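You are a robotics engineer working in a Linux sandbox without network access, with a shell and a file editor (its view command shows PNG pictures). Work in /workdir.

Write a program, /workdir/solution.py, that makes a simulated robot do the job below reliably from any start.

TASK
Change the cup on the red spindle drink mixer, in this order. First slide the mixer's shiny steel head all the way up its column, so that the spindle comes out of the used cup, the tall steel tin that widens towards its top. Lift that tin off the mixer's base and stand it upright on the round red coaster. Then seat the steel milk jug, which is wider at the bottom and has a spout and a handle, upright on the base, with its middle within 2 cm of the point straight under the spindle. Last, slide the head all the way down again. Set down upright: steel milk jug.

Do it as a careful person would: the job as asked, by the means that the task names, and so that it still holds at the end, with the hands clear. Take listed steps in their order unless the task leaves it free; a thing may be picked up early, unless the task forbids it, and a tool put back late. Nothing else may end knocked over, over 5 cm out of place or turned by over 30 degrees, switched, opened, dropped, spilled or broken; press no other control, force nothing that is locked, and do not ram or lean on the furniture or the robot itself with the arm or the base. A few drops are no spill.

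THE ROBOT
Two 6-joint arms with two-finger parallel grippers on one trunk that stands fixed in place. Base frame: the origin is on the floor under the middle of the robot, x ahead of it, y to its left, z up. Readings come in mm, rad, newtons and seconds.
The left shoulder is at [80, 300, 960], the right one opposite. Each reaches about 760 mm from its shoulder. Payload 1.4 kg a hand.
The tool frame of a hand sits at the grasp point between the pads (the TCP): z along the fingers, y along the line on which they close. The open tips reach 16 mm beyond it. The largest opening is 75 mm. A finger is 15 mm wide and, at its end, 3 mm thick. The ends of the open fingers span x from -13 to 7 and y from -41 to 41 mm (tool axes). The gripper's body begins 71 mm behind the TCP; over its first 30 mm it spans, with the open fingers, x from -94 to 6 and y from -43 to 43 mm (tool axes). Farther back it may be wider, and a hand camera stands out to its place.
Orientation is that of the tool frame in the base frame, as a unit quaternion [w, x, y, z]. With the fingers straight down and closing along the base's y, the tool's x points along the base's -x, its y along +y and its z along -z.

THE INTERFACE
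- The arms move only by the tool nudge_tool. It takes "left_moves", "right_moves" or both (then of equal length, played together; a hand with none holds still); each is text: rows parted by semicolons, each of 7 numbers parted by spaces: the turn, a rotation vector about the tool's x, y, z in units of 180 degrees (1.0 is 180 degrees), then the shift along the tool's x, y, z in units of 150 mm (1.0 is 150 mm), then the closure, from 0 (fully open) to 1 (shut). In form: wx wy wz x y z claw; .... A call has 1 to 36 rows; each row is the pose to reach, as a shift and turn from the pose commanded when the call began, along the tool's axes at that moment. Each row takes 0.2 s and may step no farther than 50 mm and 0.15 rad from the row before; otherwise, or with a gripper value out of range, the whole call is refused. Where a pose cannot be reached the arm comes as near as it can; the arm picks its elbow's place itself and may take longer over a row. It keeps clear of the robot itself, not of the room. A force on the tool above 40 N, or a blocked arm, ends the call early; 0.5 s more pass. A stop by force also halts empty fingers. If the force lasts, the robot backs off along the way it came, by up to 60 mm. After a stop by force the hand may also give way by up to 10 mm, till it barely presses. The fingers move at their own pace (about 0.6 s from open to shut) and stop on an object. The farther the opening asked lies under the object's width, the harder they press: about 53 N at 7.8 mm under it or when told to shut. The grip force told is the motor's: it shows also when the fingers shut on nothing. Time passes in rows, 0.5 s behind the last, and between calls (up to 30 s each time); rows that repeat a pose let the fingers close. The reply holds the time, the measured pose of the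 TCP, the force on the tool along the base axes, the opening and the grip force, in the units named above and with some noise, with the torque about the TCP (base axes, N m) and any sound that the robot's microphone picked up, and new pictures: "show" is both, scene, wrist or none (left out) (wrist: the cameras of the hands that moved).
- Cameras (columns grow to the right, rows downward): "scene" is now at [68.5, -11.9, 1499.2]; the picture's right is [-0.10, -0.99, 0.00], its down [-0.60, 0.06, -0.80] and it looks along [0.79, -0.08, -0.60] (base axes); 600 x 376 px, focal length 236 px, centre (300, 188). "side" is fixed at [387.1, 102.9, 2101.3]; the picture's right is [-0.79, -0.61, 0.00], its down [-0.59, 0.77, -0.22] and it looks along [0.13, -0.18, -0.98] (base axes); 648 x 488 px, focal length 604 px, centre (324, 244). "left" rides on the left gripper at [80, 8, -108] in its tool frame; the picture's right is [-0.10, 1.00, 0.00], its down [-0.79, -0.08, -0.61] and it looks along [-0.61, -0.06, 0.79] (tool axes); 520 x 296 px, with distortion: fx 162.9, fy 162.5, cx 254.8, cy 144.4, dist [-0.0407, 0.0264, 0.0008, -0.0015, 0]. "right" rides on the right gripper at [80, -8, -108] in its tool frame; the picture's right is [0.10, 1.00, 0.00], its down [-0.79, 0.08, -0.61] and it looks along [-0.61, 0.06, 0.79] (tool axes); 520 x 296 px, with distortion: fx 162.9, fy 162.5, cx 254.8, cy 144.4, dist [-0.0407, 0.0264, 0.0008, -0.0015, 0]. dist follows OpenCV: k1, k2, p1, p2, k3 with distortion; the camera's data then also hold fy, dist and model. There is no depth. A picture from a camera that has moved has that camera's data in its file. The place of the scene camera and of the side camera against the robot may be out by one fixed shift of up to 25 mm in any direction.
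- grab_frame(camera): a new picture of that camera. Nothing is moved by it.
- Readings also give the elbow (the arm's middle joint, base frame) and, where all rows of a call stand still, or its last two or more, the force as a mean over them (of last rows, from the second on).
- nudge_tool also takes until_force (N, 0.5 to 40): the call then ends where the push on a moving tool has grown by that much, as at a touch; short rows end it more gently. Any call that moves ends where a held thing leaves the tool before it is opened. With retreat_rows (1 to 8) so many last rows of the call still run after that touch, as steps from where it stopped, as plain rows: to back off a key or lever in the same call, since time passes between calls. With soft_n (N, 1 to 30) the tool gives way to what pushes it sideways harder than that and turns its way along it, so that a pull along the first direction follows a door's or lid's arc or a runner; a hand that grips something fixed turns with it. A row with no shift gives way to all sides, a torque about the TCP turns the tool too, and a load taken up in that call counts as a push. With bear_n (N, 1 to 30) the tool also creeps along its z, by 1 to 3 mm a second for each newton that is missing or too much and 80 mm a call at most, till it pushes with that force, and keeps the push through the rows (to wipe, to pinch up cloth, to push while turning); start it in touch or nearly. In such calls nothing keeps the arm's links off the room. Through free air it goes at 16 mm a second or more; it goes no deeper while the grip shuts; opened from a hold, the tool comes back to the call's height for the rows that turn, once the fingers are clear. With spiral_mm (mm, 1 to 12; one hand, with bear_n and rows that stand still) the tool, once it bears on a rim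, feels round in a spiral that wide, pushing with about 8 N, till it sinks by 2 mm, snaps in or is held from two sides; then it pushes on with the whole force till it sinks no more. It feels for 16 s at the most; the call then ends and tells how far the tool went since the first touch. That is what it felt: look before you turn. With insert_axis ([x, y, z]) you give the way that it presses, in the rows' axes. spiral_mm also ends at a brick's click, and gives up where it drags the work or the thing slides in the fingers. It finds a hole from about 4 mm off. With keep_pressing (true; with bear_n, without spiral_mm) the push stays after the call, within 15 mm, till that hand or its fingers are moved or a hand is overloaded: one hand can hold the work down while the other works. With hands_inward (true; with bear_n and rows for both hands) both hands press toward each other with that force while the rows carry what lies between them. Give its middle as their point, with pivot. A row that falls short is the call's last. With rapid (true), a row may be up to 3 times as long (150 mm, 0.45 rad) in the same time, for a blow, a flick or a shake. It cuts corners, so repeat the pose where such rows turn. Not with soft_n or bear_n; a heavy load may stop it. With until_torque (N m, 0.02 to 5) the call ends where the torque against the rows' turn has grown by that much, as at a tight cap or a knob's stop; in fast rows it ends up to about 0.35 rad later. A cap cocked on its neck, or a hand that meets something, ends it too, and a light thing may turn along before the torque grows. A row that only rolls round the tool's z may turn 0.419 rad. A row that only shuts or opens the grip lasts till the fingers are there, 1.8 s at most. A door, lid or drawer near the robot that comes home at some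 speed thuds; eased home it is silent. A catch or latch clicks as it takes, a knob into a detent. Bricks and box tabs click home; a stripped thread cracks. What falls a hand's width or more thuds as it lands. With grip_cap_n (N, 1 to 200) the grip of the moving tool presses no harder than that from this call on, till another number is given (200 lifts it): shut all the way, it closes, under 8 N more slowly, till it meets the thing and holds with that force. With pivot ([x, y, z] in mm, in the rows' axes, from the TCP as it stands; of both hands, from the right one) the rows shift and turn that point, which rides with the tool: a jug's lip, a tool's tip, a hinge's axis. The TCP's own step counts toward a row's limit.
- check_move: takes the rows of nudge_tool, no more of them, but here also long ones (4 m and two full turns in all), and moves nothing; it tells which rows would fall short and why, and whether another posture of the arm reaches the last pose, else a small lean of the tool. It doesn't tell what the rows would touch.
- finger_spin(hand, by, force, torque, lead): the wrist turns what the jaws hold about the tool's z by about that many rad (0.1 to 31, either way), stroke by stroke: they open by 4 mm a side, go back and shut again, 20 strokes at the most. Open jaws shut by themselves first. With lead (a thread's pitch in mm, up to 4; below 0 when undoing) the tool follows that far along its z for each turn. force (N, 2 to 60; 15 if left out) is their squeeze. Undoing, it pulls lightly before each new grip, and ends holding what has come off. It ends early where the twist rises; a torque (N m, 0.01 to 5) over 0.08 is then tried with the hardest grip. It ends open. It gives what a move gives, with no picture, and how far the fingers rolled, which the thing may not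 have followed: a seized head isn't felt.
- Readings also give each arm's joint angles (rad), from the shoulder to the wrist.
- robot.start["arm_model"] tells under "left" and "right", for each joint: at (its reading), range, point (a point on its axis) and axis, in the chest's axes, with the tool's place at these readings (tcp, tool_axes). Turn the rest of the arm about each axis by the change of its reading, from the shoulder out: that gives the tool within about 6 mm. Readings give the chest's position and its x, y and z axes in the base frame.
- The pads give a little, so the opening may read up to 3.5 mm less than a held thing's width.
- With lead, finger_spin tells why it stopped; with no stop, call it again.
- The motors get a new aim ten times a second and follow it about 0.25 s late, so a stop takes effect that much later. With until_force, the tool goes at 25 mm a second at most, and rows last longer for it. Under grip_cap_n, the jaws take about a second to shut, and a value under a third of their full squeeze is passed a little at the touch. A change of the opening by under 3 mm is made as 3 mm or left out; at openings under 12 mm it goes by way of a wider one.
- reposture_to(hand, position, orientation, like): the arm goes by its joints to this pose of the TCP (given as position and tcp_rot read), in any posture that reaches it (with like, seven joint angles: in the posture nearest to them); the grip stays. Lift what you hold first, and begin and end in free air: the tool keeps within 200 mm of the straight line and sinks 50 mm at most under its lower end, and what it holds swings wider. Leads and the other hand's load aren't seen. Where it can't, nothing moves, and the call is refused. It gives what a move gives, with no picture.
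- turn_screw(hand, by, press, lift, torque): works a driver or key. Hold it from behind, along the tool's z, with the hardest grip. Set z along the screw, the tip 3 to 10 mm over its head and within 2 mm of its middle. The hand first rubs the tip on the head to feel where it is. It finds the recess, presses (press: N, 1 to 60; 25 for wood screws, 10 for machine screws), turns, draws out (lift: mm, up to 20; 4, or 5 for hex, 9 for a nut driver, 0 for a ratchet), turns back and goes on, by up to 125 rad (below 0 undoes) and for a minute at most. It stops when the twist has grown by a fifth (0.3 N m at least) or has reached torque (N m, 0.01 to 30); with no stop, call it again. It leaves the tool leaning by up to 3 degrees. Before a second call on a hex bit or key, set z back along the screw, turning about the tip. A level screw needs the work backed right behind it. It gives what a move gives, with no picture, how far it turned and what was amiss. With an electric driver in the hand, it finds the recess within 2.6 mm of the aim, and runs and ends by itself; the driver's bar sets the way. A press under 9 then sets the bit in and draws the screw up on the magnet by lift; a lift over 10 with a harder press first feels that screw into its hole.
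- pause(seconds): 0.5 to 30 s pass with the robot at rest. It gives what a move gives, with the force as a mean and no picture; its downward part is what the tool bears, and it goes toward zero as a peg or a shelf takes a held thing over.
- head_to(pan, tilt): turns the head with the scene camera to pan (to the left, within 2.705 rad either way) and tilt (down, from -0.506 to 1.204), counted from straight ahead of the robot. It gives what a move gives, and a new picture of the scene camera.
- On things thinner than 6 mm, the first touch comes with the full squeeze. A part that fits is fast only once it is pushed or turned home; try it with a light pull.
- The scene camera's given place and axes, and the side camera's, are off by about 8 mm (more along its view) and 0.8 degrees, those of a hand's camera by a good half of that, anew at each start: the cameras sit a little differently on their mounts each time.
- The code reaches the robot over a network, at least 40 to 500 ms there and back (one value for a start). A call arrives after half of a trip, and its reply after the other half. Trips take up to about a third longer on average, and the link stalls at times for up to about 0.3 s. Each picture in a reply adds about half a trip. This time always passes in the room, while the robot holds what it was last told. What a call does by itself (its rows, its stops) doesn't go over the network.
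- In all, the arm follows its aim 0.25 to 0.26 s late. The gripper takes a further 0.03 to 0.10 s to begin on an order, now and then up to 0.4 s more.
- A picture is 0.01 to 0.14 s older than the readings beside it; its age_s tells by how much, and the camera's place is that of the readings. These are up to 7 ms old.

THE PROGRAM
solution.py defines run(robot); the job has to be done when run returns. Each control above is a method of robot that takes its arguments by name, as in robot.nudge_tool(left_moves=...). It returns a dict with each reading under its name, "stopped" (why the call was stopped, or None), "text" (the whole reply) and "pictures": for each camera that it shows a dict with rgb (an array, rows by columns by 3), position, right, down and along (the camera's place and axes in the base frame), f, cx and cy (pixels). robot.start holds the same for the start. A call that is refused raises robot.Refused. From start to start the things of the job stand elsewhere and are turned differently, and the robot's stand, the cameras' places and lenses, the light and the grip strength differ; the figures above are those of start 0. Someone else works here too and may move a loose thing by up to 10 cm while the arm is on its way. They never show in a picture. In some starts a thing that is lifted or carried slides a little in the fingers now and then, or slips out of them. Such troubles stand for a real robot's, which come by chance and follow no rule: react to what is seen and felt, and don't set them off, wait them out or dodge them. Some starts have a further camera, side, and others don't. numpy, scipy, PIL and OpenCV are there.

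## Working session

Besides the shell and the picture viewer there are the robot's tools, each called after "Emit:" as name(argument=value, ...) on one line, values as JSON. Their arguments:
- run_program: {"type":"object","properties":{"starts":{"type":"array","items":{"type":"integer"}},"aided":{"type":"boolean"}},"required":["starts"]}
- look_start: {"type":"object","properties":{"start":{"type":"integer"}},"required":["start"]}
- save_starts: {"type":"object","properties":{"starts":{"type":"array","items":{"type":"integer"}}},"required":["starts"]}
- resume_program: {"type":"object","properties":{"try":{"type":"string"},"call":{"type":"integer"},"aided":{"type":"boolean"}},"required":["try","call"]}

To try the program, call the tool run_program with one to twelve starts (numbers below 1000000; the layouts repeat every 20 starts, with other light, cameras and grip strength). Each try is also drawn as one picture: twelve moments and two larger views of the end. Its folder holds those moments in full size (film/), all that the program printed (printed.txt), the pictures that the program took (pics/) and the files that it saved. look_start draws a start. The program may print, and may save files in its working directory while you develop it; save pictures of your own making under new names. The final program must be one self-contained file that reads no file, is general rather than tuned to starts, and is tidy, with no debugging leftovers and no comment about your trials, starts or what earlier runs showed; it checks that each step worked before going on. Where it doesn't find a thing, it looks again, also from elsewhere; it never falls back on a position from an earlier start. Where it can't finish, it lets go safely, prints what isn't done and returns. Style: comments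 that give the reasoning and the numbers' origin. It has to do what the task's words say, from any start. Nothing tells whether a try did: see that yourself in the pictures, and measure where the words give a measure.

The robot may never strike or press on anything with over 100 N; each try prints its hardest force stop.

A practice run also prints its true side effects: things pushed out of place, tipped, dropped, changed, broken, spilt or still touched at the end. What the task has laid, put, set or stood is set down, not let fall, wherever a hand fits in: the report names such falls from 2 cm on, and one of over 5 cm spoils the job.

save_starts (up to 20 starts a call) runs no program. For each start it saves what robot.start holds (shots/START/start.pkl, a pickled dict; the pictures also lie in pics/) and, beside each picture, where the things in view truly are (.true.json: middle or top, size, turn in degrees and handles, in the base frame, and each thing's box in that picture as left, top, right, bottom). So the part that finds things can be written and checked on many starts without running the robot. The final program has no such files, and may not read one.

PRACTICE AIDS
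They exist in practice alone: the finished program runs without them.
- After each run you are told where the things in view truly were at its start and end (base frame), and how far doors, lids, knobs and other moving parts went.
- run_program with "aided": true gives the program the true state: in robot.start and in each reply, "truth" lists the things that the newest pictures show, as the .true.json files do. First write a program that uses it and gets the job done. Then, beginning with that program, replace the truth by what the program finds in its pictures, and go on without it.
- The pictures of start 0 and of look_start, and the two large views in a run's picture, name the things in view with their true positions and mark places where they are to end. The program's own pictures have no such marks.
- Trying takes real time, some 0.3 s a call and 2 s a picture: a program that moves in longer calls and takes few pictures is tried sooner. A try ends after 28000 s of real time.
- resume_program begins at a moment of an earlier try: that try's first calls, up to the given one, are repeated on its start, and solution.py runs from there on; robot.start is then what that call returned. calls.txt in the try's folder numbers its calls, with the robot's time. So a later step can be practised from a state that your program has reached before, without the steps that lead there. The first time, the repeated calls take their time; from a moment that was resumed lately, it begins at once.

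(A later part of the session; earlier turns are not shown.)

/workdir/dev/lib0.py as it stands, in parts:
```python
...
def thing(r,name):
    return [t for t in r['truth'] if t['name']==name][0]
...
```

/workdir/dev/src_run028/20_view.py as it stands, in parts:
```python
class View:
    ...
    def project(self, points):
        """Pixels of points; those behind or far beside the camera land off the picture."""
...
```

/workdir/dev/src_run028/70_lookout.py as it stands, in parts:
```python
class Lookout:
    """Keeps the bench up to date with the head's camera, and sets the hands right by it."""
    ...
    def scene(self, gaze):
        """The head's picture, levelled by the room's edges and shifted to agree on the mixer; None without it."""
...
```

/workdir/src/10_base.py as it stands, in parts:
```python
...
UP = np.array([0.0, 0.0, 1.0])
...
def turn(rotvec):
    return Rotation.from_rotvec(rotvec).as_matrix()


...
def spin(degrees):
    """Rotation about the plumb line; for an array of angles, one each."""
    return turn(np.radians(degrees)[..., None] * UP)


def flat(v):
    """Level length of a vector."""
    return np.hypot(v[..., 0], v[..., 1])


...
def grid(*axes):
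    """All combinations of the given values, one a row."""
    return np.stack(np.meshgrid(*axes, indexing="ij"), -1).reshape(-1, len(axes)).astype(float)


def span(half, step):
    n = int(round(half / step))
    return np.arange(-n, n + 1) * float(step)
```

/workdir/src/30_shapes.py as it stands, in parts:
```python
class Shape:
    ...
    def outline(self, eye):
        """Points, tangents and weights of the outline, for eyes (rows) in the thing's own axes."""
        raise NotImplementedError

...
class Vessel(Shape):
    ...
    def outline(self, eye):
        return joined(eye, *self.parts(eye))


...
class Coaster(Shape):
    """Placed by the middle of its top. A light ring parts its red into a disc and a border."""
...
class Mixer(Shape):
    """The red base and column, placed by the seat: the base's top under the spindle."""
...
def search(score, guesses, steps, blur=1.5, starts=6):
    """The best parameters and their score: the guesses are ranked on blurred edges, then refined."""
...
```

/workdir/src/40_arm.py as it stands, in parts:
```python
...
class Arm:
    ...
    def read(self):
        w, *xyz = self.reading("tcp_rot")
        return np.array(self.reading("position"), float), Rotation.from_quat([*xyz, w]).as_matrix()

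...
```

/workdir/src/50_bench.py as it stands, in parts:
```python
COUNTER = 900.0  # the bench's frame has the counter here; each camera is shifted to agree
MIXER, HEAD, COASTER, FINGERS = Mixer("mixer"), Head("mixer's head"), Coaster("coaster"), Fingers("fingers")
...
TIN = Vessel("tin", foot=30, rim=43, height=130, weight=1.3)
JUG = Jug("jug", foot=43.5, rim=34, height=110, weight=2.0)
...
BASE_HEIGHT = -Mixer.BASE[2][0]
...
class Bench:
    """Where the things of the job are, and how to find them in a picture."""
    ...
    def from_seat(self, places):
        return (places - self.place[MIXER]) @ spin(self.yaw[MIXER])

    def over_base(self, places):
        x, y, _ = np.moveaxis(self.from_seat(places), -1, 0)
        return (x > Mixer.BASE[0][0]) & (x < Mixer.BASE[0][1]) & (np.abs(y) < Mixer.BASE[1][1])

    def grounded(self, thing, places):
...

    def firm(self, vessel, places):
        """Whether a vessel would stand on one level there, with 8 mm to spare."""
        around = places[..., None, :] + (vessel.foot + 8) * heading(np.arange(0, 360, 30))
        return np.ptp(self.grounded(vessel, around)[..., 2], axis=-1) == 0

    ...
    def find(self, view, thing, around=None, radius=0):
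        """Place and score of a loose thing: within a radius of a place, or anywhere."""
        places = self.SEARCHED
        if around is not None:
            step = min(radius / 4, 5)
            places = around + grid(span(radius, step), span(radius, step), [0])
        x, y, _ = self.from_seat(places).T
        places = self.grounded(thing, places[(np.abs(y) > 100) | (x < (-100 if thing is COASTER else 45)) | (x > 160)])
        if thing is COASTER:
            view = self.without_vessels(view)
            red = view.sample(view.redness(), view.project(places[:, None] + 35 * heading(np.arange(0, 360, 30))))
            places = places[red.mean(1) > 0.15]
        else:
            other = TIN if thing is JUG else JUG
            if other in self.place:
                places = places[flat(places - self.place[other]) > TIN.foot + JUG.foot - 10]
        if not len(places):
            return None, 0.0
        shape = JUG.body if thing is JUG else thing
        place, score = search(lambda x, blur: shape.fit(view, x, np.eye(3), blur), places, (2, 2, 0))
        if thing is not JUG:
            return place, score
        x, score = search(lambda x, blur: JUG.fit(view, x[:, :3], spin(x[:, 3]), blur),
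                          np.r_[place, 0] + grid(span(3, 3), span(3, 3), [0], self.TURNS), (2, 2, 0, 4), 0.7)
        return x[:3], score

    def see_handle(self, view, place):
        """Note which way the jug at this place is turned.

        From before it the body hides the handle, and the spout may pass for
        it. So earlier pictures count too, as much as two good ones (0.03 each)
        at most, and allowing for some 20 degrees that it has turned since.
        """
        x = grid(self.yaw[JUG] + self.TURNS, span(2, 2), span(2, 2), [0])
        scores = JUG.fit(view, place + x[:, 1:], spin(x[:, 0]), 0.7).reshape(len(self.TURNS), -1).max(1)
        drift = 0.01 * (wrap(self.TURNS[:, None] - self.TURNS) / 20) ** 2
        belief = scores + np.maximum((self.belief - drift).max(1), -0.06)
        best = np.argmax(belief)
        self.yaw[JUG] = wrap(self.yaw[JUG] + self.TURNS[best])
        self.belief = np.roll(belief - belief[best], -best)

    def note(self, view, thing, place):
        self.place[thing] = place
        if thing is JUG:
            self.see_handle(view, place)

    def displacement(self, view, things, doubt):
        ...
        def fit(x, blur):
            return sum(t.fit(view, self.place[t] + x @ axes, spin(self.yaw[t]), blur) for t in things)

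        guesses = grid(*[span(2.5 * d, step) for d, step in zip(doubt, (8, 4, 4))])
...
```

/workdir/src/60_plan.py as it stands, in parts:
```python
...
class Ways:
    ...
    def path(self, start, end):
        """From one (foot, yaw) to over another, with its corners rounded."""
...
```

Emit:
run_program(starts=[222,223,224,225,226,227,228,229,230,231,232,233])

```text
start 222: the program ran to its end; ended at 491 s after 192 calls; force stops 0; side effects: none; picture: runs/029_start222/film.png
truly, at the start (base frame, mm): mixer head middle [634.0, -190.0, 1215.0], slid to -0.0 (shut 0.0, open 120.0); mixing tin middle [620.0, -190.0, 985.0], turned 0.0 degrees; cork coaster middle [493.0, 143.0, 902.0], turned 9.0 degrees; steel milk jug middle [551.0, 13.0, 955.0], turned 0.0 degrees; drink mixer base top [620.0, -190.0, 920.0], turned -90.0 degrees; mixer spindle middle [620.0, -190.0, 1038.0], turned to 0.0 degrees (shut 0.0, open 360.0); drink mixer middle [655.0, -190.0, 1116.0], turned -90.0 degrees; rocks glass middle [730.0, 210.0, 943.0], turned 0.0 degrees
truly, at the end (base frame, mm): mixer head middle [634.0, -190.0, 1215.0], slid to -0.0 (shut 0.0, open 120.0); mixing tin middle [496.0, 146.0, 970.0], turned 30.0 degrees; cork coaster middle [493.0, 143.0, 902.0], turned 9.0 degrees; steel milk jug middle [630.0, -191.0, 975.0], turned -1.0 degrees; drink mixer base top [620.0, -190.0, 920.0], turned -90.0 degrees; mixer spindle middle [620.0, -190.0, 1038.0], turned to 0.0 degrees (shut 0.0, open 360.0); drink mixer middle [655.0, -190.0, 1116.0], turned -90.0 degrees
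truly, parts that move: mixer head slides from 0 (shut) to 120 (open) mm: -0 at the start, -0 to 120 on the way, -0 at the end; mixer spindle turns from 0 (shut) to 360 (open) degrees: 0 at the start, 0 to 0 on the way, 0 at the end; mixer speed knob turns from 0 (shut) to 120 (open) degrees: 0 at the start, 0 to 0 on the way, 0 at the end; garnish drawer slides from 0 (shut) to 400 (open) mm: 0 at the start, 0 to 0 on the way, 0 at the end; press ram slides from 0 (shut) to 75 (open) mm: -0 at the start, -0 to -0 on the way, -0 at the end
Done.

start 223: the program ran to its end; ended at 529 s after 257 calls; force stops 0; side effects: none; picture: runs/029_start223/film.png
truly, at the start (base frame, mm): mixer head middle [684.0, -240.0, 1215.0], slid to -0.0 (shut 0.0, open 120.0); mixing tin middle [670.0, -240.0, 985.0], turned 0.0 degrees; cork coaster middle [535.0, 252.0, 902.0], turned -80.0 degrees; steel milk jug middle [594.0, 44.0, 955.0], turned 0.0 degrees; drink mixer base top [670.0, -240.0, 920.0], turned -90.0 degrees; mixer spindle middle [670.0, -240.0, 1038.0], turned to 0.0 degrees (shut 0.0, open 360.0); mixer speed knob middle [760.0, -295.0, 933.0], turned to 0.0 degrees (shut 0.0, open 120.0); drink mixer middle [705.0, -240.0, 1116.0], turned -90.0 degrees; rocks glass middle [780.0, 160.0, 943.0], turned 0.0 degrees; rocks glass middle [800.0, 380.0, 943.0], turned 0.0 degrees; garnish drawer middle [692.0, -26.0, 751.0], slid to 0.0 (shut 0.0, open 400.0)
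truly, at the end (base frame, mm): mixer head middle [684.0, -240.0, 1215.0], slid to -0.0 (shut 0.0, open 120.0); mixing tin middle [539.0, 251.0, 970.0], turned 53.0 degrees; cork coaster middle [535.0, 252.0, 902.0], turned -80.0 degrees; steel milk jug middle [680.0, -242.0, 975.0], turned 0.0 degrees; drink mixer base top [670.0, -240.0, 920.0], turned -90.0 degrees; mixer spindle middle [670.0, -240.0, 1038.0], turned to 0.0 degrees (shut 0.0, open 360.0)
truly, parts that move: mixer head slides from 0 (shut) to 120 (open) mm: -0 at the start, -0 to 120 on the way, -0 at the end; mixer spindle turns from 0 (shut) to 360 (open) degrees: 0 at the start, 0 to 0 on the way, 0 at the end; mixer speed knob turns from 0 (shut) to 120 (open) degrees: 0 at the start, 0 to 0 on the way, 0 at the end; garnish drawer slides from 0 (shut) to 400 (open) mm: 0 at the start, 0 to 0 on the way, 0 at the end; press ram slides from 0 (shut) to 75 (open) mm: -0 at the start, -0 to -0 on the way, -0 at the end
Done.

start 224: the program ran to its end; ended at 729 s after 309 calls; force stops 0; side effects: none; picture: runs/029_start224/film.png
truly, at the start (base frame, mm): mixer head middle [684.0, -190.0, 1215.0], slid to -0.0 (shut 0.0, open 120.0); mixing tin middle [670.0, -190.0, 985.0], turned 0.0 degrees; cork coaster middle [549.0, 314.0, 902.0], turned 12.0 degrees; steel milk jug middle [531.0, 86.0, 955.0], turned 0.0 degrees; drink mixer base top [670.0, -190.0, 920.0], turned -90.0 degrees; mixer spindle middle [670.0, -190.0, 1038.0], turned to 0.0 degrees (shut 0.0, open 360.0); drink mixer middle [705.0, -190.0, 1116.0], turned -90.0 degrees; rocks glass middle [780.0, 210.0, 943.0], turned 0.0 degrees; garnish drawer middle [692.0, 24.0, 751.0],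 slid to 0.0 (shut 0.0, open 400.0); rocks glass middle [800.0, 430.0, 943.0], turned 0.0 degrees
truly, at the end (base frame, mm): mixer head middle [684.0, -190.0, 1335.0], slid to 119.8 (shut 0.0, open 120.0); mixing tin middle [550.0, 312.0, 970.0], turned 49.0 degrees; cork coaster middle [549.0, 314.0, 902.0], turned 12.0 degrees; steel milk jug middle [664.0, -72.0, 964.0], turned 9.0 degrees; drink mixer base top [670.0, -190.0, 920.0], turned -90.0 degrees; mixer spindle middle [670.0, -190.0, 1158.0], turned to -0.0 degrees (shut 0.0, open 360.0)
truly, parts that move: mixer head slides from 0 (shut) to 120 (open) mm: -0 at the start, -0 to 120 on the way, 119.8 at the end; mixer spindle turns from 0 (shut) to 360 (open) degrees: 0 at the start, 0 to 0 on the way, -0 at the end; garnish drawer slides from 0 (shut) to 400 (open) mm: 0 at the start, 0 to 0 on the way, 0 at the end; mixer speed knob turns from 0 (shut) to 120 (open) degrees: 0 at the start, 0 to 0 on the way, 0 at the end; press ram slides from 0 (shut) to 75 (open) mm: -0 at the start, -0 to -0 on the way, -0 at the end
Trouble: the jug has slid in the fingers.
Trouble: the right arm was stopped: stopped in row 5 (right hand): the held thing left the tool; the commanded pose is now the measured one.
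Trouble: the right hand's camera doesn't show the jug where it stood.
Trouble: no arm has a clear way for the jug.
Trouble: no arm has a clear way for the jug.
Trouble: no arm has a clear way for the jug.
Trouble: no arm has a clear way for the jug.
Trouble: no arm has a clear way for the jug.
Trouble: no arm has a clear way for the jug.
Not done: seat the jug under the spindle; slide the head down.

start 225: the program ran to its end; ended at 644 s after 274 calls; force stops 0; side effects: none; picture: runs/029_start225/film.png
truly, at the start (base frame, mm): mixer head middle [684.0, -190.0, 1215.0], slid to -0.0 (shut 0.0, open 120.0); mixing tin middle [670.0, -190.0, 985.0], turned 0.0 degrees; cork coaster middle [541.0, 278.0, 902.0], turned 52.0 degrees; steel milk jug middle [603.0, 101.0, 955.0], turned 0.0 degrees; drink mixer base top [670.0, -190.0, 920.0], turned -90.0 degrees; mixer spindle middle [670.0, -190.0, 1038.0], turned to 0.0 degrees (shut 0.0, open 360.0); mixer speed knob middle [760.0, -245.0, 933.0], turned to 0.0 degrees (shut 0.0, open 120.0); drink mixer middle [705.0, -190.0, 1116.0], turned -90.0 degrees; rocks glass middle [780.0, 210.0, 943.0], turned 0.0 degrees; garnish drawer middle [692.0, 24.0, 751.0], slid to 0.0 (shut 0.0, open 400.0); rocks glass middle [800.0, 430.0, 943.0], turned 0.0 degrees
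truly, at the end (base frame, mm): mixer head middle [684.0, -190.0, 1215.0], slid to -0.0 (shut 0.0, open 120.0); mixing tin middle [542.0, 278.0, 970.0], turned 46.0 degrees; cork coaster middle [541.0, 278.0, 902.0], turned 52.0 degrees; steel milk jug middle [676.0, -191.0, 975.0], turned 8.0 degrees; drink mixer base top [670.0, -190.0, 920.0], turned -90.0 degrees; mixer spindle middle [670.0, -190.0, 1038.0], turned to 0.0 degrees (shut 0.0, open 360.0)
truly, parts that move: mixer head slides from 0 (shut) to 120 (open) mm: -0 at the start, -0 to 120 on the way, -0 at the end; mixer spindle turns from 0 (shut) to 360 (open) degrees: 0 at the start, 0 to 0 on the way, 0 at the end; mixer speed knob turns from 0 (shut) to 120 (open) degrees: 0 at the start, 0 to 0 on the way, 0 at the end; garnish drawer slides from 0 (shut) to 400 (open) mm: 0 at the start, 0 to 0 on the way, 0 at the end; press ram slides from 0 (shut) to 75 (open) mm: -0 at the start, -0 to -0 on the way, -0 at the end
Trouble: the jug has slid in the fingers.
Done.

start 226: the program ran to its end; ended at 636 s after 279 calls; force stops 0; side effects: none; picture: runs/029_start226/film.png
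truly, at the start (base frame, mm): mixer head middle [684.0, -190.0, 1215.0], slid to -0.0 (shut 0.0, open 120.0); mixing tin middle [670.0, -190.0, 985.0], turned 0.0 degrees; cork coaster middle [558.0, 318.0, 902.0], turned -104.0 degrees; steel milk jug middle [564.0, 10.0, 955.0], turned 0.0 degrees; drink mixer base top [670.0, -190.0, 920.0], turned -90.0 degrees; mixer spindle middle [670.0, -190.0, 1038.0], turned to 0.0 degrees (shut 0.0, open 360.0); drink mixer middle [705.0, -190.0, 1116.0], turned -90.0 degrees; rocks glass middle [780.0, 210.0, 943.0], turned 0.0 degrees; garnish drawer middle [692.0, 24.0, 751.0], slid to 0.0 (shut 0.0, open 400.0); rocks glass middle [800.0, 430.0, 943.0], turned 0.0 degrees
truly, at the end (base frame, mm): mixer head middle [684.0, -190.0, 1215.0], slid to -0.0 (shut 0.0, open 120.0); mixing tin middle [558.0, 316.0, 970.0], turned 40.0 degrees; cork coaster middle [558.0, 318.0, 902.0], turned -104.0 degrees; steel milk jug middle [678.0, -184.0, 975.0], turned 18.0 degrees; drink mixer base top [670.0, -190.0, 920.0], turned -90.0 degrees; mixer spindle middle [670.0, -190.0, 1038.0], turned to -0.0 degrees (shut 0.0, open 360.0)
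truly, parts that move: mixer head slides from 0 (shut) to 120 (open) mm: -0 at the start, -0 to 120 on the way, -0 at the end; mixer spindle turns from 0 (shut) to 360 (open) degrees: 0 at the start, 0 to 0 on the way, -0 at the end; garnish drawer slides from 0 (shut) to 400 (open) mm: 0 at the start, 0 to 0 on the way, 0 at the end; mixer speed knob turns from 0 (shut) to 120 (open) degrees: 0 at the start, 0 to 0 on the way, 0 at the end; press ram slides from 0 (shut) to 75 (open) mm: -0 at the start, -0 to -0 on the way, -0 at the end
Trouble: the right arm was stopped: stopped in row 8 (right hand): the held thing left the tool; the commanded pose is now the measured one.
Done.

start 227: the program ran to its end; ended at 608 s after 280 calls; force stops 0; side effects: none; picture: runs/029_start227/film.png
truly, at the start (base frame, mm): mixer head middle [684.0, -190.0, 1215.0], slid to -0.0 (shut 0.0, open 120.0); mixing tin middle [670.0, -190.0, 985.0], turned 0.0 degrees; cork coaster middle [596.0, 265.0, 902.0], turned 166.0 degrees; steel milk jug middle [615.0, 88.0, 955.0], turned 0.0 degrees; drink mixer base top [670.0, -190.0, 920.0], turned -90.0 degrees; mixer spindle middle [670.0, -190.0, 1038.0], turned to 0.0 degrees (shut 0.0, open 360.0); mixer speed knob middle [760.0, -245.0, 933.0], turned to 0.0 degrees (shut 0.0, open 120.0); drink mixer middle [705.0, -190.0, 1116.0], turned -90.0 degrees; rocks glass middle [780.0, 210.0, 943.0], turned 0.0 degrees; garnish drawer middle [692.0, 24.0, 751.0], slid to 0.0 (shut 0.0, open 400.0); rocks glass middle [800.0, 430.0, 943.0], turned 0.0 degrees
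truly, at the end (base frame, mm): mixer head middle [684.0, -190.0, 1215.0], slid to -0.0 (shut 0.0, open 120.0); mixing tin middle [602.0, 266.0, 970.0], turned 87.0 degrees; cork coaster middle [596.0, 265.0, 902.0], turned 166.0 degrees; steel milk jug middle [683.0, -189.0, 975.0], turned -1.0 degrees; drink mixer base top [670.0, -190.0, 920.0], turned -90.0 degrees; mixer spindle middle [670.0, -190.0, 1038.0], turned to -0.0 degrees (shut 0.0, open 360.0)
truly, parts that move: mixer head slides from 0 (shut) to 120 (open) mm: -0 at the start, -0 to 120 on the way, -0 at the end; mixer spindle turns from 0 (shut) to 360 (open) degrees: 0 at the start, 0 to 0 on the way, -0 at the end; mixer speed knob turns from 0 (shut) to 120 (open) degrees: 0 at the start, 0 to 0 on the way, 0 at the end; garnish drawer slides from 0 (shut) to 400 (open) mm: 0 at the start, 0 to 0 on the way, 0 at the end; press ram slides from 0 (shut) to 75 (open) mm: -0 at the start, -0 to -0 on the way, -0 at the end
Trouble: the tin has slid in the fingers.
Done.

start 228: the program ran to its end; ended at 573 s after 255 calls; force stops 0; side effects: none; picture: runs/029_start228/film.png
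truly, at the start (base frame, mm): mixer head middle [684.0, -140.0, 1215.0], slid to -0.0 (shut 0.0, open 120.0); mixing tin middle [670.0, -140.0, 985.0], turned 0.0 degrees; cork coaster middle [625.0, 294.0, 902.0], turned -165.0 degrees; steel milk jug middle [620.0, 46.0, 955.0], turned 0.0 degrees; drink mixer base top [670.0, -140.0, 920.0], turned -90.0 degrees; mixer spindle middle [670.0, -140.0, 1038.0], turned to 0.0 degrees (shut 0.0, open 360.0); mixer speed knob middle [760.0, -195.0, 933.0], turned to 0.0 degrees (shut 0.0, open 120.0); rocks glass middle [780.0, 260.0, 943.0], turned 0.0 degrees; garnish drawer middle [692.0, 74.0, 751.0], slid to 0.0 (shut 0.0, open 400.0); drink mixer middle [705.0, -140.0, 1116.0], turned -90.0 degrees; lime half middle [795.0, 125.0, 926.0], turned 0.0 degrees; rocks glass middle [800.0, 480.0, 943.0], turned 0.0 degrees
truly, at the end (base frame, mm): mixer head middle [684.0, -140.0, 1215.0], slid to -0.0 (shut 0.0, open 120.0); mixing tin middle [623.0, 294.0, 970.0], turned 82.0 degrees; cork coaster middle [625.0, 294.0, 902.0], turned -165.0 degrees; steel milk jug middle [687.0, -141.0, 975.0], turned -5.0 degrees; drink mixer base top [670.0, -140.0, 920.0], turned -90.0 degrees
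truly, parts that move: mixer head slides from 0 (shut) to 120 (open) mm: -0 at the start, -0 to 120 on the way, -0 at the end; mixer spindle turns from 0 (shut) to 360 (open) degrees: 0 at the start, 0 to 0 on the way, -0 at the end; mixer speed knob turns from 0 (shut) to 120 (open) degrees: 0 at the start, 0 to 0 on the way, 0 at the end; garnish drawer slides from 0 (shut) to 400 (open) mm: 0 at the start, 0 to 0 on the way, 0 at the end; press ram slides from 0 (shut) to 75 (open) mm: -0 at the start, -0 to -0 on the way, -0 at the end; ice crusher crank turns from 0 (shut) to 360 (open) degrees: -0 at the start, -0 to -0 on the way, -0 at the end
Trouble: from close by, the jug isn't under the spindle.
Done.

start 229: the program ran to its end; ended at 724 s after 278 calls; force stops 0; side effects: none; picture: runs/029_start229/film.png
truly, at the start (base frame, mm): mixer head middle [684.0, -240.0, 1215.0], slid to -0.0 (shut 0.0, open 120.0); mixing tin middle [670.0, -240.0, 985.0], turned 0.0 degrees; cork coaster middle [664.0, 266.0, 902.0], turned -95.0 degrees; steel milk jug middle [577.0, -35.0, 955.0], turned 0.0 degrees; drink mixer base top [670.0, -240.0, 920.0], turned -90.0 degrees; mixer spindle middle [670.0, -240.0, 1038.0], turned to 0.0 degrees (shut 0.0, open 360.0); drink mixer middle [705.0, -240.0, 1116.0], turned -90.0 degrees; rocks glass middle [780.0, 160.0, 943.0], turned 0.0 degrees; rocks glass middle [800.0, 380.0, 943.0], turned 0.0 degrees; garnish drawer middle [692.0, -26.0, 751.0], slid to 0.0 (shut 0.0, open 400.0)
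truly, at the end (base frame, mm): mixer head middle [684.0, -240.0, 1215.0], slid to -0.0 (shut 0.0, open 120.0); mixing tin middle [663.0, 267.0, 970.0], turned 67.0 degrees; cork coaster middle [664.0, 266.0, 902.0], turned -95.0 degrees; steel milk jug middle [681.0, -244.0, 975.0], turned 5.0 degrees; drink mixer base top [670.0, -240.0, 920.0], turned -90.0 degrees; mixer spindle middle [670.0, -240.0, 1038.0], turned to 0.0 degrees (shut 0.0, open 360.0)
truly, parts that move: mixer head slides from 0 (shut) to 120 (open) mm: -0 at the start, -0 to 120 on the way, -0 at the end; mixer spindle turns from 0 (shut) to 360 (open) degrees: 0 at the start, 0 to 0 on the way, 0 at the end; garnish drawer slides from 0 (shut) to 400 (open) mm: 0 at the start, 0 to 0 on the way, 0 at the end; mixer speed knob turns from 0 (shut) to 120 (open) degrees: 0 at the start, 0 to 0 on the way, 0 at the end; press ram slides from 0 (shut) to 75 (open) mm: -0 at the start, -0 to -0 on the way, -0 at the end; ice crusher crank turns from 0 (shut) to 360 (open) degrees: -0 at the start, -0 to -0 on the way, -0 at the end
Trouble: the tin has slid in the fingers.
Done.

start 230: the program ran to its end; ended at 627 s after 239 calls; force stops 0; side effects: none; picture: runs/029_start230/film.png
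truly, at the start (base frame, mm): mixer head middle [684.0, -290.0, 1215.0], slid to -0.0 (shut 0.0, open 120.0); mixing tin middle [670.0, -290.0, 985.0], turned 0.0 degrees; cork coaster middle [578.0, 238.0, 902.0], turned -142.0 degrees; steel milk jug middle [601.0, -137.0, 955.0], turned 0.0 degrees; drink mixer base top [670.0, -290.0, 920.0], turned -90.0 degrees; mixer spindle middle [670.0, -290.0, 1038.0], turned to 0.0 degrees (shut 0.0, open 360.0); drink mixer middle [705.0, -290.0, 1116.0], turned -90.0 degrees; garnish drawer middle [692.0, -76.0, 751.0], slid to 0.0 (shut 0.0, open 400.0); rocks glass middle [800.0, 330.0, 943.0], turned 0.0 degrees; rocks glass middle [780.0, 110.0, 943.0], turned 0.0 degrees; lime half middle [795.0, -100.0, 926.0], turned 0.0 degrees
truly, at the end (base frame, mm): mixer head middle [684.0, -290.0, 1215.0], slid to -0.0 (shut 0.0, open 120.0); mixing tin middle [577.0, 237.0, 970.0], turned 61.0 degrees; cork coaster middle [578.0, 238.0, 902.0], turned -142.0 degrees; steel milk jug middle [681.0, -290.0, 975.0], turned 9.0 degrees; drink mixer base top [670.0, -290.0, 920.0], turned -90.0 degrees; mixer spindle middle [670.0, -290.0, 1038.0], turned to -0.0 degrees (shut 0.0, open 360.0)
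truly, parts that move: mixer head slides from 0 (shut) to 120 (open) mm: -0 at the start, -0 to 120 on the way, -0 at the end; mixer spindle turns from 0 (shut) to 360 (open) degrees: 0 at the start, 0 to 0 on the way, -0 at the end; garnish drawer slides from 0 (shut) to 400 (open) mm: 0 at the start, 0 to 0 on the way, 0 at the end; mixer speed knob turns from 0 (shut) to 120 (open) degrees: 0 at the start, 0 to 0 on the way, 0 at the end; press ram slides from 0 (shut) to 75 (open) mm: -0 at the start, -0 to -0 on the way, -0 at the end; ice crusher crank turns from 0 (shut) to 360 (open) degrees: -0 at the start, -0 to -0 on the way, -0 at the end
Done.

start 231: the program ran to its end; ended at 740 s after 333 calls; force stops 0; side effects: none; picture: runs/029_start231/film.png
truly, at the start (base frame, mm): mixer head middle [734.0, -240.0, 1215.0], slid to -0.0 (shut 0.0, open 120.0); mixing tin middle [720.0, -240.0, 985.0], turned 0.0 degrees; cork coaster middle [708.0, 167.0, 902.0], turned -86.0 degrees; steel milk jug middle [570.0, -65.0, 955.0], turned 0.0 degrees; drink mixer base top [720.0, -240.0, 920.0], turned -90.0 degrees; mixer spindle middle [720.0, -240.0, 1038.0], turned to 0.0 degrees (shut 0.0, open 360.0); drink mixer middle [755.0, -240.0, 1116.0], turned -90.0 degrees
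truly, at the end (base frame, mm): mixer head middle [734.0, -240.0, 1215.0], slid to -0.0 (shut 0.0, open 120.0); mixing tin middle [709.0, 169.0, 970.0], turned 42.0 degrees; cork coaster middle [708.0, 167.0, 902.0], turned -86.0 degrees; steel milk jug middle [732.0, -240.0, 975.0], turned 4.0 degrees; drink mixer base top [720.0, -240.0, 920.0], turned -90.0 degrees; mixer spindle middle [720.0, -240.0, 1038.0], turned to 0.0 degrees (shut 0.0, open 360.0)
truly, parts that move: mixer head slides from 0 (shut) to 120 (open) mm: -0 at the start, -0 to 120 on the way, -0 at the end; mixer spindle turns from 0 (shut) to 360 (open) degrees: 0 at the start, 0 to 0 on the way, 0 at the end; mixer speed knob turns from 0 (shut) to 120 (open) degrees: 0 at the start, 0 to 0 on the way, 0 at the end; press ram slides from 0 (shut) to 75 (open) mm: -0 at the start, -0 to -0 on the way, -0 at the end; garnish drawer slides from 0 (shut) to 400 (open) mm: 0 at the start, 0 to 0 on the way, 0 at the end; ice crusher crank turns from 0 (shut) to 360 (open) degrees: -0 at the start, -0 to -0 on the way, -0 at the end
Trouble: the right hand's camera doesn't show the jug where it stood.
Trouble: the tin has slid in the fingers.
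Trouble: the right hand is held up 11 mm from its aim.
Done.

start 232: the program ran to its end; ended at 448 s after 206 calls; force stops 0; side effects: none; picture: runs/029_start232/film.png
truly, at the start (base frame, mm): mixer head middle [634.0, -190.0, 1215.0], slid to -0.0 (shut 0.0, open 120.0); mixing tin middle [620.0, -190.0, 985.0], turned 0.0 degrees; cork coaster middle [472.0, 216.0, 902.0], turned -17.0 degrees; steel milk jug middle [547.0, -28.0, 955.0], turned 0.0 degrees; drink mixer base top [620.0, -190.0, 920.0], turned -90.0 degrees; mixer spindle middle [620.0, -190.0, 1038.0], turned to 0.0 degrees (shut 0.0, open 360.0); drink mixer middle [655.0, -190.0, 1116.0], turned -90.0 degrees; rocks glass middle [730.0, 210.0, 943.0], turned 0.0 degrees
truly, at the end (base frame, mm): mixer head middle [634.0, -190.0, 1215.0], slid to -0.0 (shut 0.0, open 120.0); mixing tin middle [478.0, 204.0, 970.0], turned -4.0 degrees; cork coaster middle [472.0, 217.0, 902.0], turned -17.0 degrees; steel milk jug middle [634.0, -188.0, 975.0], turned 12.0 degrees; drink mixer base top [620.0, -190.0, 920.0], turned -90.0 degrees; mixer spindle middle [620.0, -190.0, 1038.0], turned to -0.0 degrees (shut 0.0, open 360.0)
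truly, parts that move: mixer head slides from 0 (shut) to 120 (open) mm: -0 at the start, -0 to 120 on the way, -0 at the end; mixer spindle turns from 0 (shut) to 360 (open) degrees: 0 at the start, 0 to 0 on the way, -0 at the end; mixer speed knob turns from 0 (shut) to 120 (open) degrees: 0 at the start, 0 to 0 on the way, 0 at the end; garnish drawer slides from 0 (shut) to 400 (open) mm: 0 at the start, 0 to 0 on the way, 0 at the end; press ram slides from 0 (shut) to 75 (open) mm: -0 at the start, -0 to -0 on the way, -0 at the end
Done.

start 233: the program ran to its end; ended at 541 s after 233 calls; force stops 0; side effects: none; picture: runs/029_start233/film.png
truly, at the start (base frame, mm): mixer head middle [684.0, -290.0, 1215.0], slid to -0.0 (shut 0.0, open 120.0); mixing tin middle [670.0, -290.0, 985.0], turned 0.0 degrees; cork coaster middle [535.0, 203.0, 902.0], turned 24.0 degrees; steel milk jug middle [641.0, -43.0, 955.0], turned 0.0 degrees; drink mixer base top [670.0, -290.0, 920.0], turned -90.0 degrees; mixer spindle middle [670.0, -290.0, 1038.0], turned to 0.0 degrees (shut 0.0, open 360.0); drink mixer middle [705.0, -290.0, 1116.0], turned -90.0 degrees; mixer speed knob middle [760.0, -345.0, 933.0], turned to 0.0 degrees (shut 0.0, open 120.0); garnish drawer middle [692.0, -76.0, 751.0], slid to 0.0 (shut 0.0, open 400.0); rocks glass middle [800.0, 330.0, 943.0], turned 0.0 degrees; rocks glass middle [780.0, 110.0, 943.0], turned 0.0 degrees; lime half middle [795.0, -100.0, 926.0], turned 0.0 degrees
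truly, at the end (base frame, mm): mixer head middle [684.0, -290.0, 1215.0], slid to -0.0 (shut 0.0, open 120.0); mixing tin middle [537.0, 200.0, 970.0], turned 64.0 degrees; cork coaster middle [535.0, 203.0, 902.0], turned 24.0 degrees; steel milk jug middle [680.0, -291.0, 975.0], turned -5.0 degrees; drink mixer base top [670.0, -290.0, 920.0], turned -90.0 degrees; mixer spindle middle [670.0, -290.0, 1038.0], turned to 0.0 degrees (shut 0.0, open 360.0)
truly, parts that move: mixer head slides from 0 (shut) to 120 (open) mm: -0 at the start, -0 to 120 on the way, -0 at the end; mixer spindle turns from 0 (shut) to 360 (open) degrees: 0 at the start, 0 to 0 on the way, 0 at the end; mixer speed knob turns from 0 (shut) to 120 (open) degrees: 0 at the start, 0 to 0 on the way, 0 at the end; garnish drawer slides from 0 (shut) to 400 (open) mm: 0 at the start, 0 to 0 on the way, 0 at the end; press ram slides from 0 (shut) to 75 (open) mm: -0 at the start, -0 to -0 on the way, -0 at the end
Trouble: the right hand is held up 12 mm from its aim.
Done.
```

View /workdir/runs/029_start224/film.png

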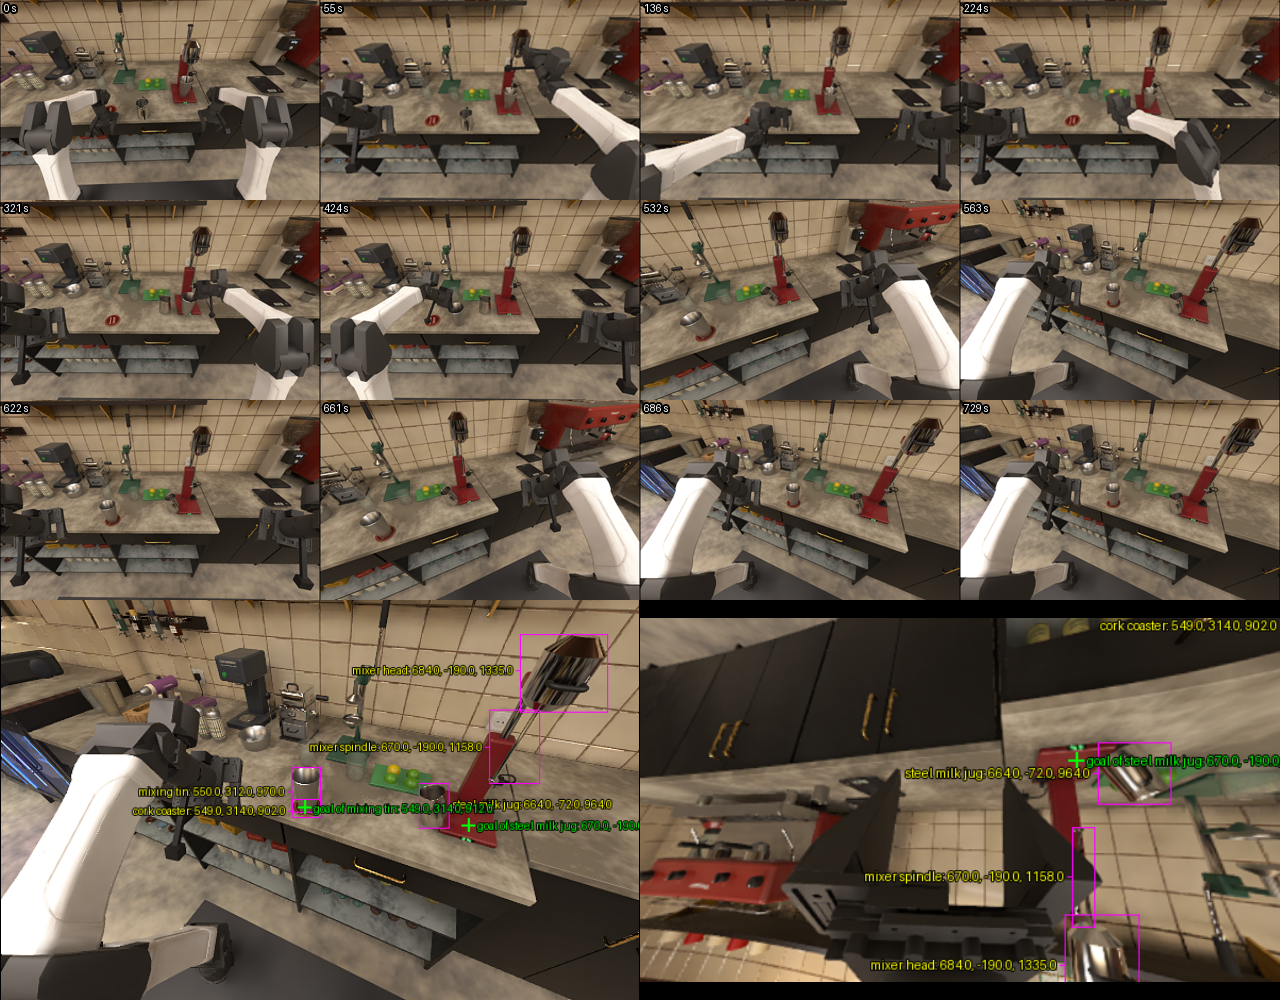

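```bash
cd /workdir
cp solution.py dev/solution_run029.py; cut -c1-150 runs/029_start224/calls.txt | sed -n '205,310p' | awk '{print $1,$2,$3,$4,$5,$6}' | paste - - - | cut -c1-200; ls runs/029_start224/pics | tail -40 | grep png | tr '\n' ' '
```

```text
205 464.1 s nudge_tool  	206 465.1 s head_to  	207 474.1 s nudge_tool  
208 474.2 s grab_frame  	209 481.4 s nudge_tool  	210 481.4 s grab_frame  
211 483.6 s nudge_tool  	212 483.6 s grab_frame  	213 486.4 s nudge_tool  
214 487.4 s nudge_tool  	215 487.4 s grab_frame  	216 490.3 s nudge_tool  
217 491.3 s nudge_tool  	218 491.3 s grab_frame  	219 492.7 s nudge_tool  
220 493.6 s nudge_tool  	221 496.0 s nudge_tool  	222 497.2 s nudge_tool  
223 498.2 s nudge_tool  	224 499.1 s nudge_tool  	225 500.7 s nudge_tool  
226 502.7 s nudge_tool  	227 502.8 s grab_frame  	228 508.8 s nudge_tool  
229 510.8 s nudge_tool  	230 512.2 s nudge_tool  	231 513.8 s nudge_tool  
232 515.3 s nudge_tool  	233 517.6 s nudge_tool  	234 518.6 s nudge_tool  
235 520.5 s nudge_tool  	236 523.1 s nudge_tool  	237 524.5 s nudge_tool  
238 527.6 s nudge_tool  	239 528.7 s head_to  	240 532.2 s head_to  
241 535.1 s head_to  	242 538.6 s nudge_tool  	243 538.6 s grab_frame  
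244 547.3 s nudge_tool  	245 547.4 s grab_frame  	246 549.0 s nudge_tool  
247 551.2 s nudge_tool  	248 552.1 s nudge_tool  	249 555.3 s nudge_tool  
250 556.6 s head_to  	251 560.4 s head_to  	252 563.2 s head_to  
253 566.5 s nudge_tool  	254 566.6 s grab_frame  	255 570.6 s nudge_tool  
256 570.7 s grab_frame  	257 575.8 s nudge_tool  	258 577.9 s nudge_tool  
259 578.0 s grab_frame  	260 581.9 s nudge_tool  	261 581.9 s grab_frame  
262 587.0 s nudge_tool  	263 601.3 s head_to  	264 605.4 s head_to  
265 608.1 s head_to  	266 611.2 s nudge_tool  	267 611.3 s grab_frame  
268 618.0 s nudge_tool  	269 620.2 s nudge_tool  	270 621.5 s head_to  
271 624.4 s head_to  	272 626.9 s head_to  	273 630.1 s nudge_tool  
274 630.2 s grab_frame  	275 633.6 s nudge_tool  	276 633.7 s grab_frame  
277 638.6 s nudge_tool  	278 640.8 s nudge_tool  	279 640.8 s grab_frame  
280 644.6 s nudge_tool  	281 644.6 s grab_frame  	282 649.1 s nudge_tool  
283 658.2 s head_to  	284 661.2 s head_to  	285 663.5 s head_to  
286 666.6 s nudge_tool  	287 666.6 s grab_frame  	288 670.0 s nudge_tool  
289 670.1 s grab_frame  	290 676.1 s nudge_tool  	291 679.5 s nudge_tool  
292 680.9 s head_to  	293 683.9 s head_to  	294 686.4 s head_to  
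295 689.4 s nudge_tool  	296 689.5 s grab_frame  	297 693.1 s nudge_tool  
298 693.1 s grab_frame  	299 700.3 s nudge_tool  	300 703.7 s nudge_tool  
301 705.0 s head_to  	302 708.5 s head_to  	303 710.9 s head_to  
304 714.1 s nudge_tool  	305 714.2 s grab_frame  	306 717.8 s nudge_tool  
307 717.8 s grab_frame  	308 725.6 s nudge_tool  	309 729.0 s nudge_tool  
300_scene.png 302_left.png 304_left.png 307_right.png 309_right.png 311_scene.png 312_scene.png 313_scene.png 315_left.png 317_left.png 320_scene.png 321_scene.png 322_scene.png 324_left.png 326_left.png 329_scene.png 330_scene.png 331_scene.png 333_left.png 335_left.png 
```

```bash
cd /workdir; cp -r src dev/src_run029; python3 - <<'E'
def sub(p,*pairs):
    s=open(p).read()
    for a,b in pairs:
        assert s.count(a)==1,(p,a,s.count(a))
        s=s.replace(a,b)
    open(p,'w').write(s)
sub('src/50_bench.py',
('''    def over_base(self, places):
        x, y, _ = np.moveaxis(self.from_seat(places), -1, 0)
        return (x > Mixer.BASE[0][0]) & (x < Mixer.BASE[0][1]) & (np.abs(y) < Mixer.BASE[1][1])
''','''    def off_base(self, places):
        """The level way to each place from the nearest point of the mixer's base."""
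        local = self.from_seat(places)
        return (local - np.clip(local, *np.transpose(Mixer.BASE))) * (1, 1, 0) @ spin(-self.yaw[MIXER])

    def over_base(self, places):
        return flat(self.off_base(places)) == 0
'''),
('''    def firm(self, vessel, places):
''','''    def propped(self, vessel, places):
        """Those of the places where a vessel that has slipped can lean, at the height of its foot's middle then.

        The foot's one side is on the counter, and its underside on the base's edge.
        """
        gap = flat(self.off_base(places))
        rise = vessel.foot * BASE_HEIGHT / np.hypot(gap + vessel.foot, BASE_HEIGHT)
        return (places * (1, 1, 0) + (COUNTER + rise[:, None]) * UP)[(gap > 0) & (gap < vessel.foot + 3)]

    def lean(self, thing, places):
        """Rotation vectors: a vessel whose foot is raised beside the base leans away from it."""
        if thing not in (TIN, JUG):
            return 0 * places
        out, rise = self.off_base(places), places[..., 2] - COUNTER
        angle = (rise > Coaster.THICK) * np.arcsin(np.minimum(rise, BASE_HEIGHT) / thing.foot)
        return np.cross(UP, out) * (angle / (flat(out) + 1e-9))[..., None]

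    def axes(self, thing, places, yaws):
        return turn(self.lean(thing, places)) @ spin(yaws)

    def firm(self, vessel, places):
'''),
('''                places = places[flat(places - self.place[other]) > TIN.foot + JUG.foot - 10]
        if not len(places):
            return None, 0.0
        shape = JUG.body if thing is JUG else thing
        place, score = search(lambda x, blur: shape.fit(view, x, np.eye(3), blur), places, (2, 2, 0))
        if thing is not JUG:
            return place, score
        x, score = search(lambda x, blur: JUG.fit(view, x[:, :3], spin(x[:, 3]), blur),
                          np.r_[place, 0] + grid(span(3, 3), span(3, 3), [0], self.TURNS), (2, 2, 0, 4), 0.7)
        return x[:3], score
''','''                places = places[flat(places - self.place[other]) > TIN.foot + JUG.foot - 10]
            places = np.vstack([places, self.propped(thing, places)])
        if not len(places):
            return None, 0.0

        def fit(shape, places, yaws, blur):  # a lean is rare, so it has to fit clearly better
            leans = self.lean(thing, places).any(1)
            return shape.fit(view, places, self.axes(thing, places, yaws), blur) - 0.03 * leans

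        place, score = search(lambda x, blur: fit(JUG.body if thing is JUG else thing, x, 0, blur), places, (2, 2, 0))
        if thing is not JUG:
            return place, score
        x, score = search(lambda x, blur: fit(JUG, x[:, :3], x[:, 3], blur),
                          np.r_[place, 0] + grid(span(3, 3), span(3, 3), [0], self.TURNS), (2, 2, 0, 4), 0.7)
        return x[:3], score
'''),
('''        scores = JUG.fit(view, place + x[:, 1:], spin(x[:, 0]), 0.7).reshape(len(self.TURNS), -1).max(1)
''','''        scores = JUG.fit(view, place + x[:, 1:], self.axes(JUG, place, x[:, 0]), 0.7)
        scores = scores.reshape(len(self.TURNS), -1).max(1)
'''),
('''            return sum(t.fit(view, self.place[t] + x @ axes, spin(self.yaw[t]), blur) for t in things)
''','''            return sum(t.fit(view, self.place[t] + x @ axes, self.axes(t, self.place[t], self.yaw[t]), blur)
                       for t in things)
'''),
)
E
dev/build.sh; cat dev/g5.py | head -40; sed -n 1,60p dev/log.py; cat runs/029_start224/pics/311_scene.json | head -c 600
```

```text
from g3 import *
run=sys.argv[1]; want=[int(a) for a in sys.argv[2:]]; ims=[]
for e in pickle.load(open(f'/workdir/runs/{run}/ev.pkl','rb')):
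    if e['kind']=='disp' and e['i'] in want:
        v=mk(e); b=bench(e); t=TH[e['things'][0]]; R=spin(b.yaw[t])
        def P(sh):
            pl=b.place[t]+sh; return pl+t.outline(((v.eye-pl)@R)[None])[0][0]@R.T
        ims.append(dots(v,[P(e['r'][0])],sc=3,box=(130,0,390,296)))
cv2.imwrite('/tmp/o.png',np.hstack([np.asarray(i) for i in ims])[...,::-1])


import pickle, functools, traceback, time as _time
np.set_printoptions(precision=1,suppress=True,linewidth=200)
LOG=[]; TRUTH={}; EV=[]; _F=open('dbg.txt','w'); _J=[]
NAMES={TIN:'mixing tin',JUG:'steel milk jug',COASTER:'cork coaster',MIXER:'drink mixer base'}
def say(*a):
    t=LOG[-1].get('time_s',0) if LOG else 0
    print('%5.1f %3d'%(t,len(LOG)),*a,file=_F,flush=True)
def true(t):
    if t is HEAD: return true(MIXER)+TRUTH.get('mixer head',{}).get('now',np.nan)*UP
    x=TRUTH.get(NAMES[t])
    if x is None: return np.full(3,np.nan)
    if t is MIXER: return np.array(x['top'],float)
    p=np.r_[x['centre'][:2],x['foot_top_z'][1 if t is COASTER else 0]]
    return p-16*heading(x['yaw']) if t is JUG else p
def tv(v):
    x=TRUTH.get(NAMES[v]); return f"T{true(v)} tilt {x['tilt']} yaw {x['yaw']}" if x else ''
_call=Link.call
def _note(r):
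    for t in r.get('truth') or []:
        if t['name'] in TRUTH and t['name'] in ('mixing tin','steel milk jug','cork coaster','drink mixer'):
            d=np.subtract(t['centre'],TRUTH[t['name']]['centre'])
            if np.linalg.norm(d)>6 and not any((r.get(h+'_opening',99)<32 or r.get(h+'_gripper_force',0)>20) and np.linalg.norm(np.subtract(r[h+'_position'],t['centre']))<110 for h in ('left','right')):
                say('!! MOVED',t['name'],d,'yaw',t.get('yaw'),'tilt',t.get('tilt'),'L',np.subtract(r.get('left_position',[0]*3),t['centre'])+d,'R',np.subtract(r.get('right_position',[0]*3),t['centre'])+d)
        TRUTH[t['name']]=t
def call(self,control,**a):
    r=_call(self,control,**a); LOG.append(dict(r,control=control)); _note(r)
    heard=[l for l in r['text'].split('\n') if 'heard' in l]
    if r['stopped'] or heard or control=='reposture_to': say('!! call',control,r['stopped'],heard)
    return r
def pic(self,c):
    r=self.robot.grab_frame(camera=c); LOG.append({**self.readings,**r,'control':'grab'}); _note(r); return r['pictures'][c]
Link.call=call; Link.picture=pic
def after(cls,name,fn):
    old=getattr(cls,name)
    def new(self,*a,**k):
        try: r=old(self,*a,**k)
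        except Trouble as e:
            if not hasattr(e,'told'): say('!! TROUBLE in',name,e); e.told=1
            raise
        fn(self,r,*a,**k); return r
    setattr(cls,name,new)
def keep(kind,view,**k):
    EV.append(dict(k,kind=kind,i=len(LOG),T=dict(TRUTH),v={**view.__dict__,'_fields':{}},place={t.name:p for t,p in _J[0].bench.place.items()},yaw={t.name:p for t,p in _J[0].bench.yaw.items()}))
after(Job,'__init__',lambda s,r,robot:(_J.append(s),_note(robot.start)))
def _survey(s,r):
    b=s.bench; m=b.place[MIXER]-true(MIXER)
    say('SURVEY frame',m,'yaw %.1f'%b.yaw[MIXER],'lift',b.head_lift(),*[f"{t.name} {b.place[t][:2]} e{(b.place[t]-true(t)-m)[:2]}" for t in (TIN,JUG,COASTER)],'jugyaw %.0f'%b.yaw[JUG])
after(Lookout,'survey',_survey)
def _disp(s,r,view,things,doubt):
    say('  disp',[t.name for t in things],r[0],'%.2f'%r[1]); keep('disp',view,things=[t.name for t in things],doubt=doubt,r=r)
after(Bench,'displacement',_disp)
def _find(s,r,view,thing,around=None,radius=0):
    if r[0] is not None and radius not in (12,4):
        known=s.place.get(thing)
        if radius in (30,45) or (known is not None and flat(r[0]-known)>15 and r[1]>0.2) or known is None:
            say('  find',thing.name,radius,r[0],'%.2f'%r[1],'err',r[0]-true(thing)-s.place[MIXER]+true(MIXER),tv(thing))
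    if radius==45: keep('refine',view,thing=thing.name,r=r)
after(Bench,'find',_find)
{"position": [67.3, 0.2, 1495.5], "right": [0.0015, -1.0, 0.0], "down": [-0.6291, -0.0009, -0.7773], "along": [0.7773, 0.0012, -0.6291], "f": 224.1, "cx": 300.0, "cy": 188.0, "age_s": 0.055}
```

```bash
cd /workdir; sed -i 's/np.arcsin(np.minimum(rise, BASE_HEIGHT) \/ thing.foot)/np.arcsin(np.clip(rise, 0, BASE_HEIGHT) \/ thing.foot)/' src/50_bench.py; dev/build.sh; cat > dev/q2.py <<'E'
# q2.py run firstpic : jug/tin found in the run's scene pictures from firstpic on
import sys,glob,json,numpy as np,cv2
sys.path.insert(0,'/workdir'); from solution import *
np.set_printoptions(precision=0,suppress=True)
def load(f):
    p=json.load(open(f[:-4]+'.json')); p['rgb']=cv2.imread(f)[...,::-1]; return p
class L:
    def call(s,c,**a): return {'pictures':{'scene':s.pic}}
files=sorted(glob.glob('runs/%s/pics/*_scene.png'%sys.argv[1]))
link=L(); b=Bench(); lk=Lookout(link,[],b)
def view(f):
    link.pic=load(f); pan=np.arctan2(link.pic['along'][1],link.pic['along'][0])
    return lk.scene(min(lk.GAZES,key=lambda g:abs(g[0]-pan)))
v=view(files[1]); print('mixer',b.place[MIXER]); ims=[]
for f in files:
    if int(f.split('/')[-1][:3])<int(sys.argv[2]) or len(ims)>=6: continue
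    v=view(f)
    if v is None: continue
    b.place.pop(JUG,None)
    b.place[TIN]=b.find(v,TIN)[0]
    p,s=b.find(v,JUG); b.note(v,JUG,p)
    pr=b.propped; b.propped=lambda v,x:x[:0]; p0,s0=b.find(v,JUG); b.propped=pr
    print(f[-13:],'tin',b.place[TIN],'jug',p-b.place[MIXER],'%.2f'%s,'lean',np.degrees(b.lean(JUG,p)),'yaw %.0f'%b.yaw[JUG],'| upright',p0-b.place[MIXER],'%.2f'%s0)
    R=b.axes(JUG,p,b.yaw[JUG]); px=v.project(p+JUG.outline(((v.eye-p)@R)[None])[0][0]@R.T)
    c=v.project(b.place[MIXER]+(0,100,50)).astype(int); im=v.rgb[c[1]-35:c[1]+35,c[0]-35:c[0]+35]; im=cv2.resize(im,None,fx=3,fy=3,interpolation=cv2.INTER_CUBIC); raw=im.copy()
    for q in (px-c+35.5)*3: cv2.circle(im,(int(q[0]),int(q[1])),1,(0,255,255),-1)
    ims.append(np.vstack([raw,im]))
cv2.imwrite('/tmp/o.png',np.hstack(ims)[...,::-1])
E
ls runs/029_start224/pics | grep png | tail -34 | tr '\n' ' '; python3 dev/q2.py 029_start224 283
```

```text
273_right.png 278_scene.png 279_scene.png 280_scene.png 282_left.png 284_left.png 287_right.png 289_right.png 291_scene.png 292_scene.png 293_scene.png 295_left.png 298_scene.png 299_scene.png 300_scene.png 302_left.png 304_left.png 307_right.png 309_right.png 311_scene.png 312_scene.png 313_scene.png 315_left.png 317_left.png 320_scene.png 321_scene.png 322_scene.png 324_left.png 326_left.png 329_scene.png 330_scene.png 331_scene.png 333_left.png 335_left.png mixer [ 702. -192.  920.]
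291_scene.png tin [590. 317. 900.] jug [-24. 104.  -7.] 0.30 lean [-17.  -0.   0.] yaw -144 | upright [188. -20. -20.] 0.15
292_scene.png tin [589. 318. 900.] jug [-25. 105.  -7.] 0.32 lean [-17.  -0.   0.] yaw -144 | upright [154.  -7. -20.] 0.11
293_scene.png tin [591. 318. 900.] jug [-21. 104.  -7.] 0.29 lean [-17.  -0.   0.] yaw -6 | upright [178. -21. -20.] 0.13
298_scene.png tin [589. 317. 900.] jug [-23. 104.  -7.] 0.31 lean [-17.  -0.   0.] yaw -6 | upright [150. -11. -20.] 0.17
299_scene.png tin [589. 318. 900.] jug [-22. 105.  -7.] 0.31 lean [-17.  -0.   0.] yaw 0 | upright [175. -14. -20.] 0.14
300_scene.png tin [590. 318. 900.] jug [-23. 104.  -7.] 0.34 lean [-17.  -0.   0.] yaw -6 | upright [169. -17. -20.] 0.12
```

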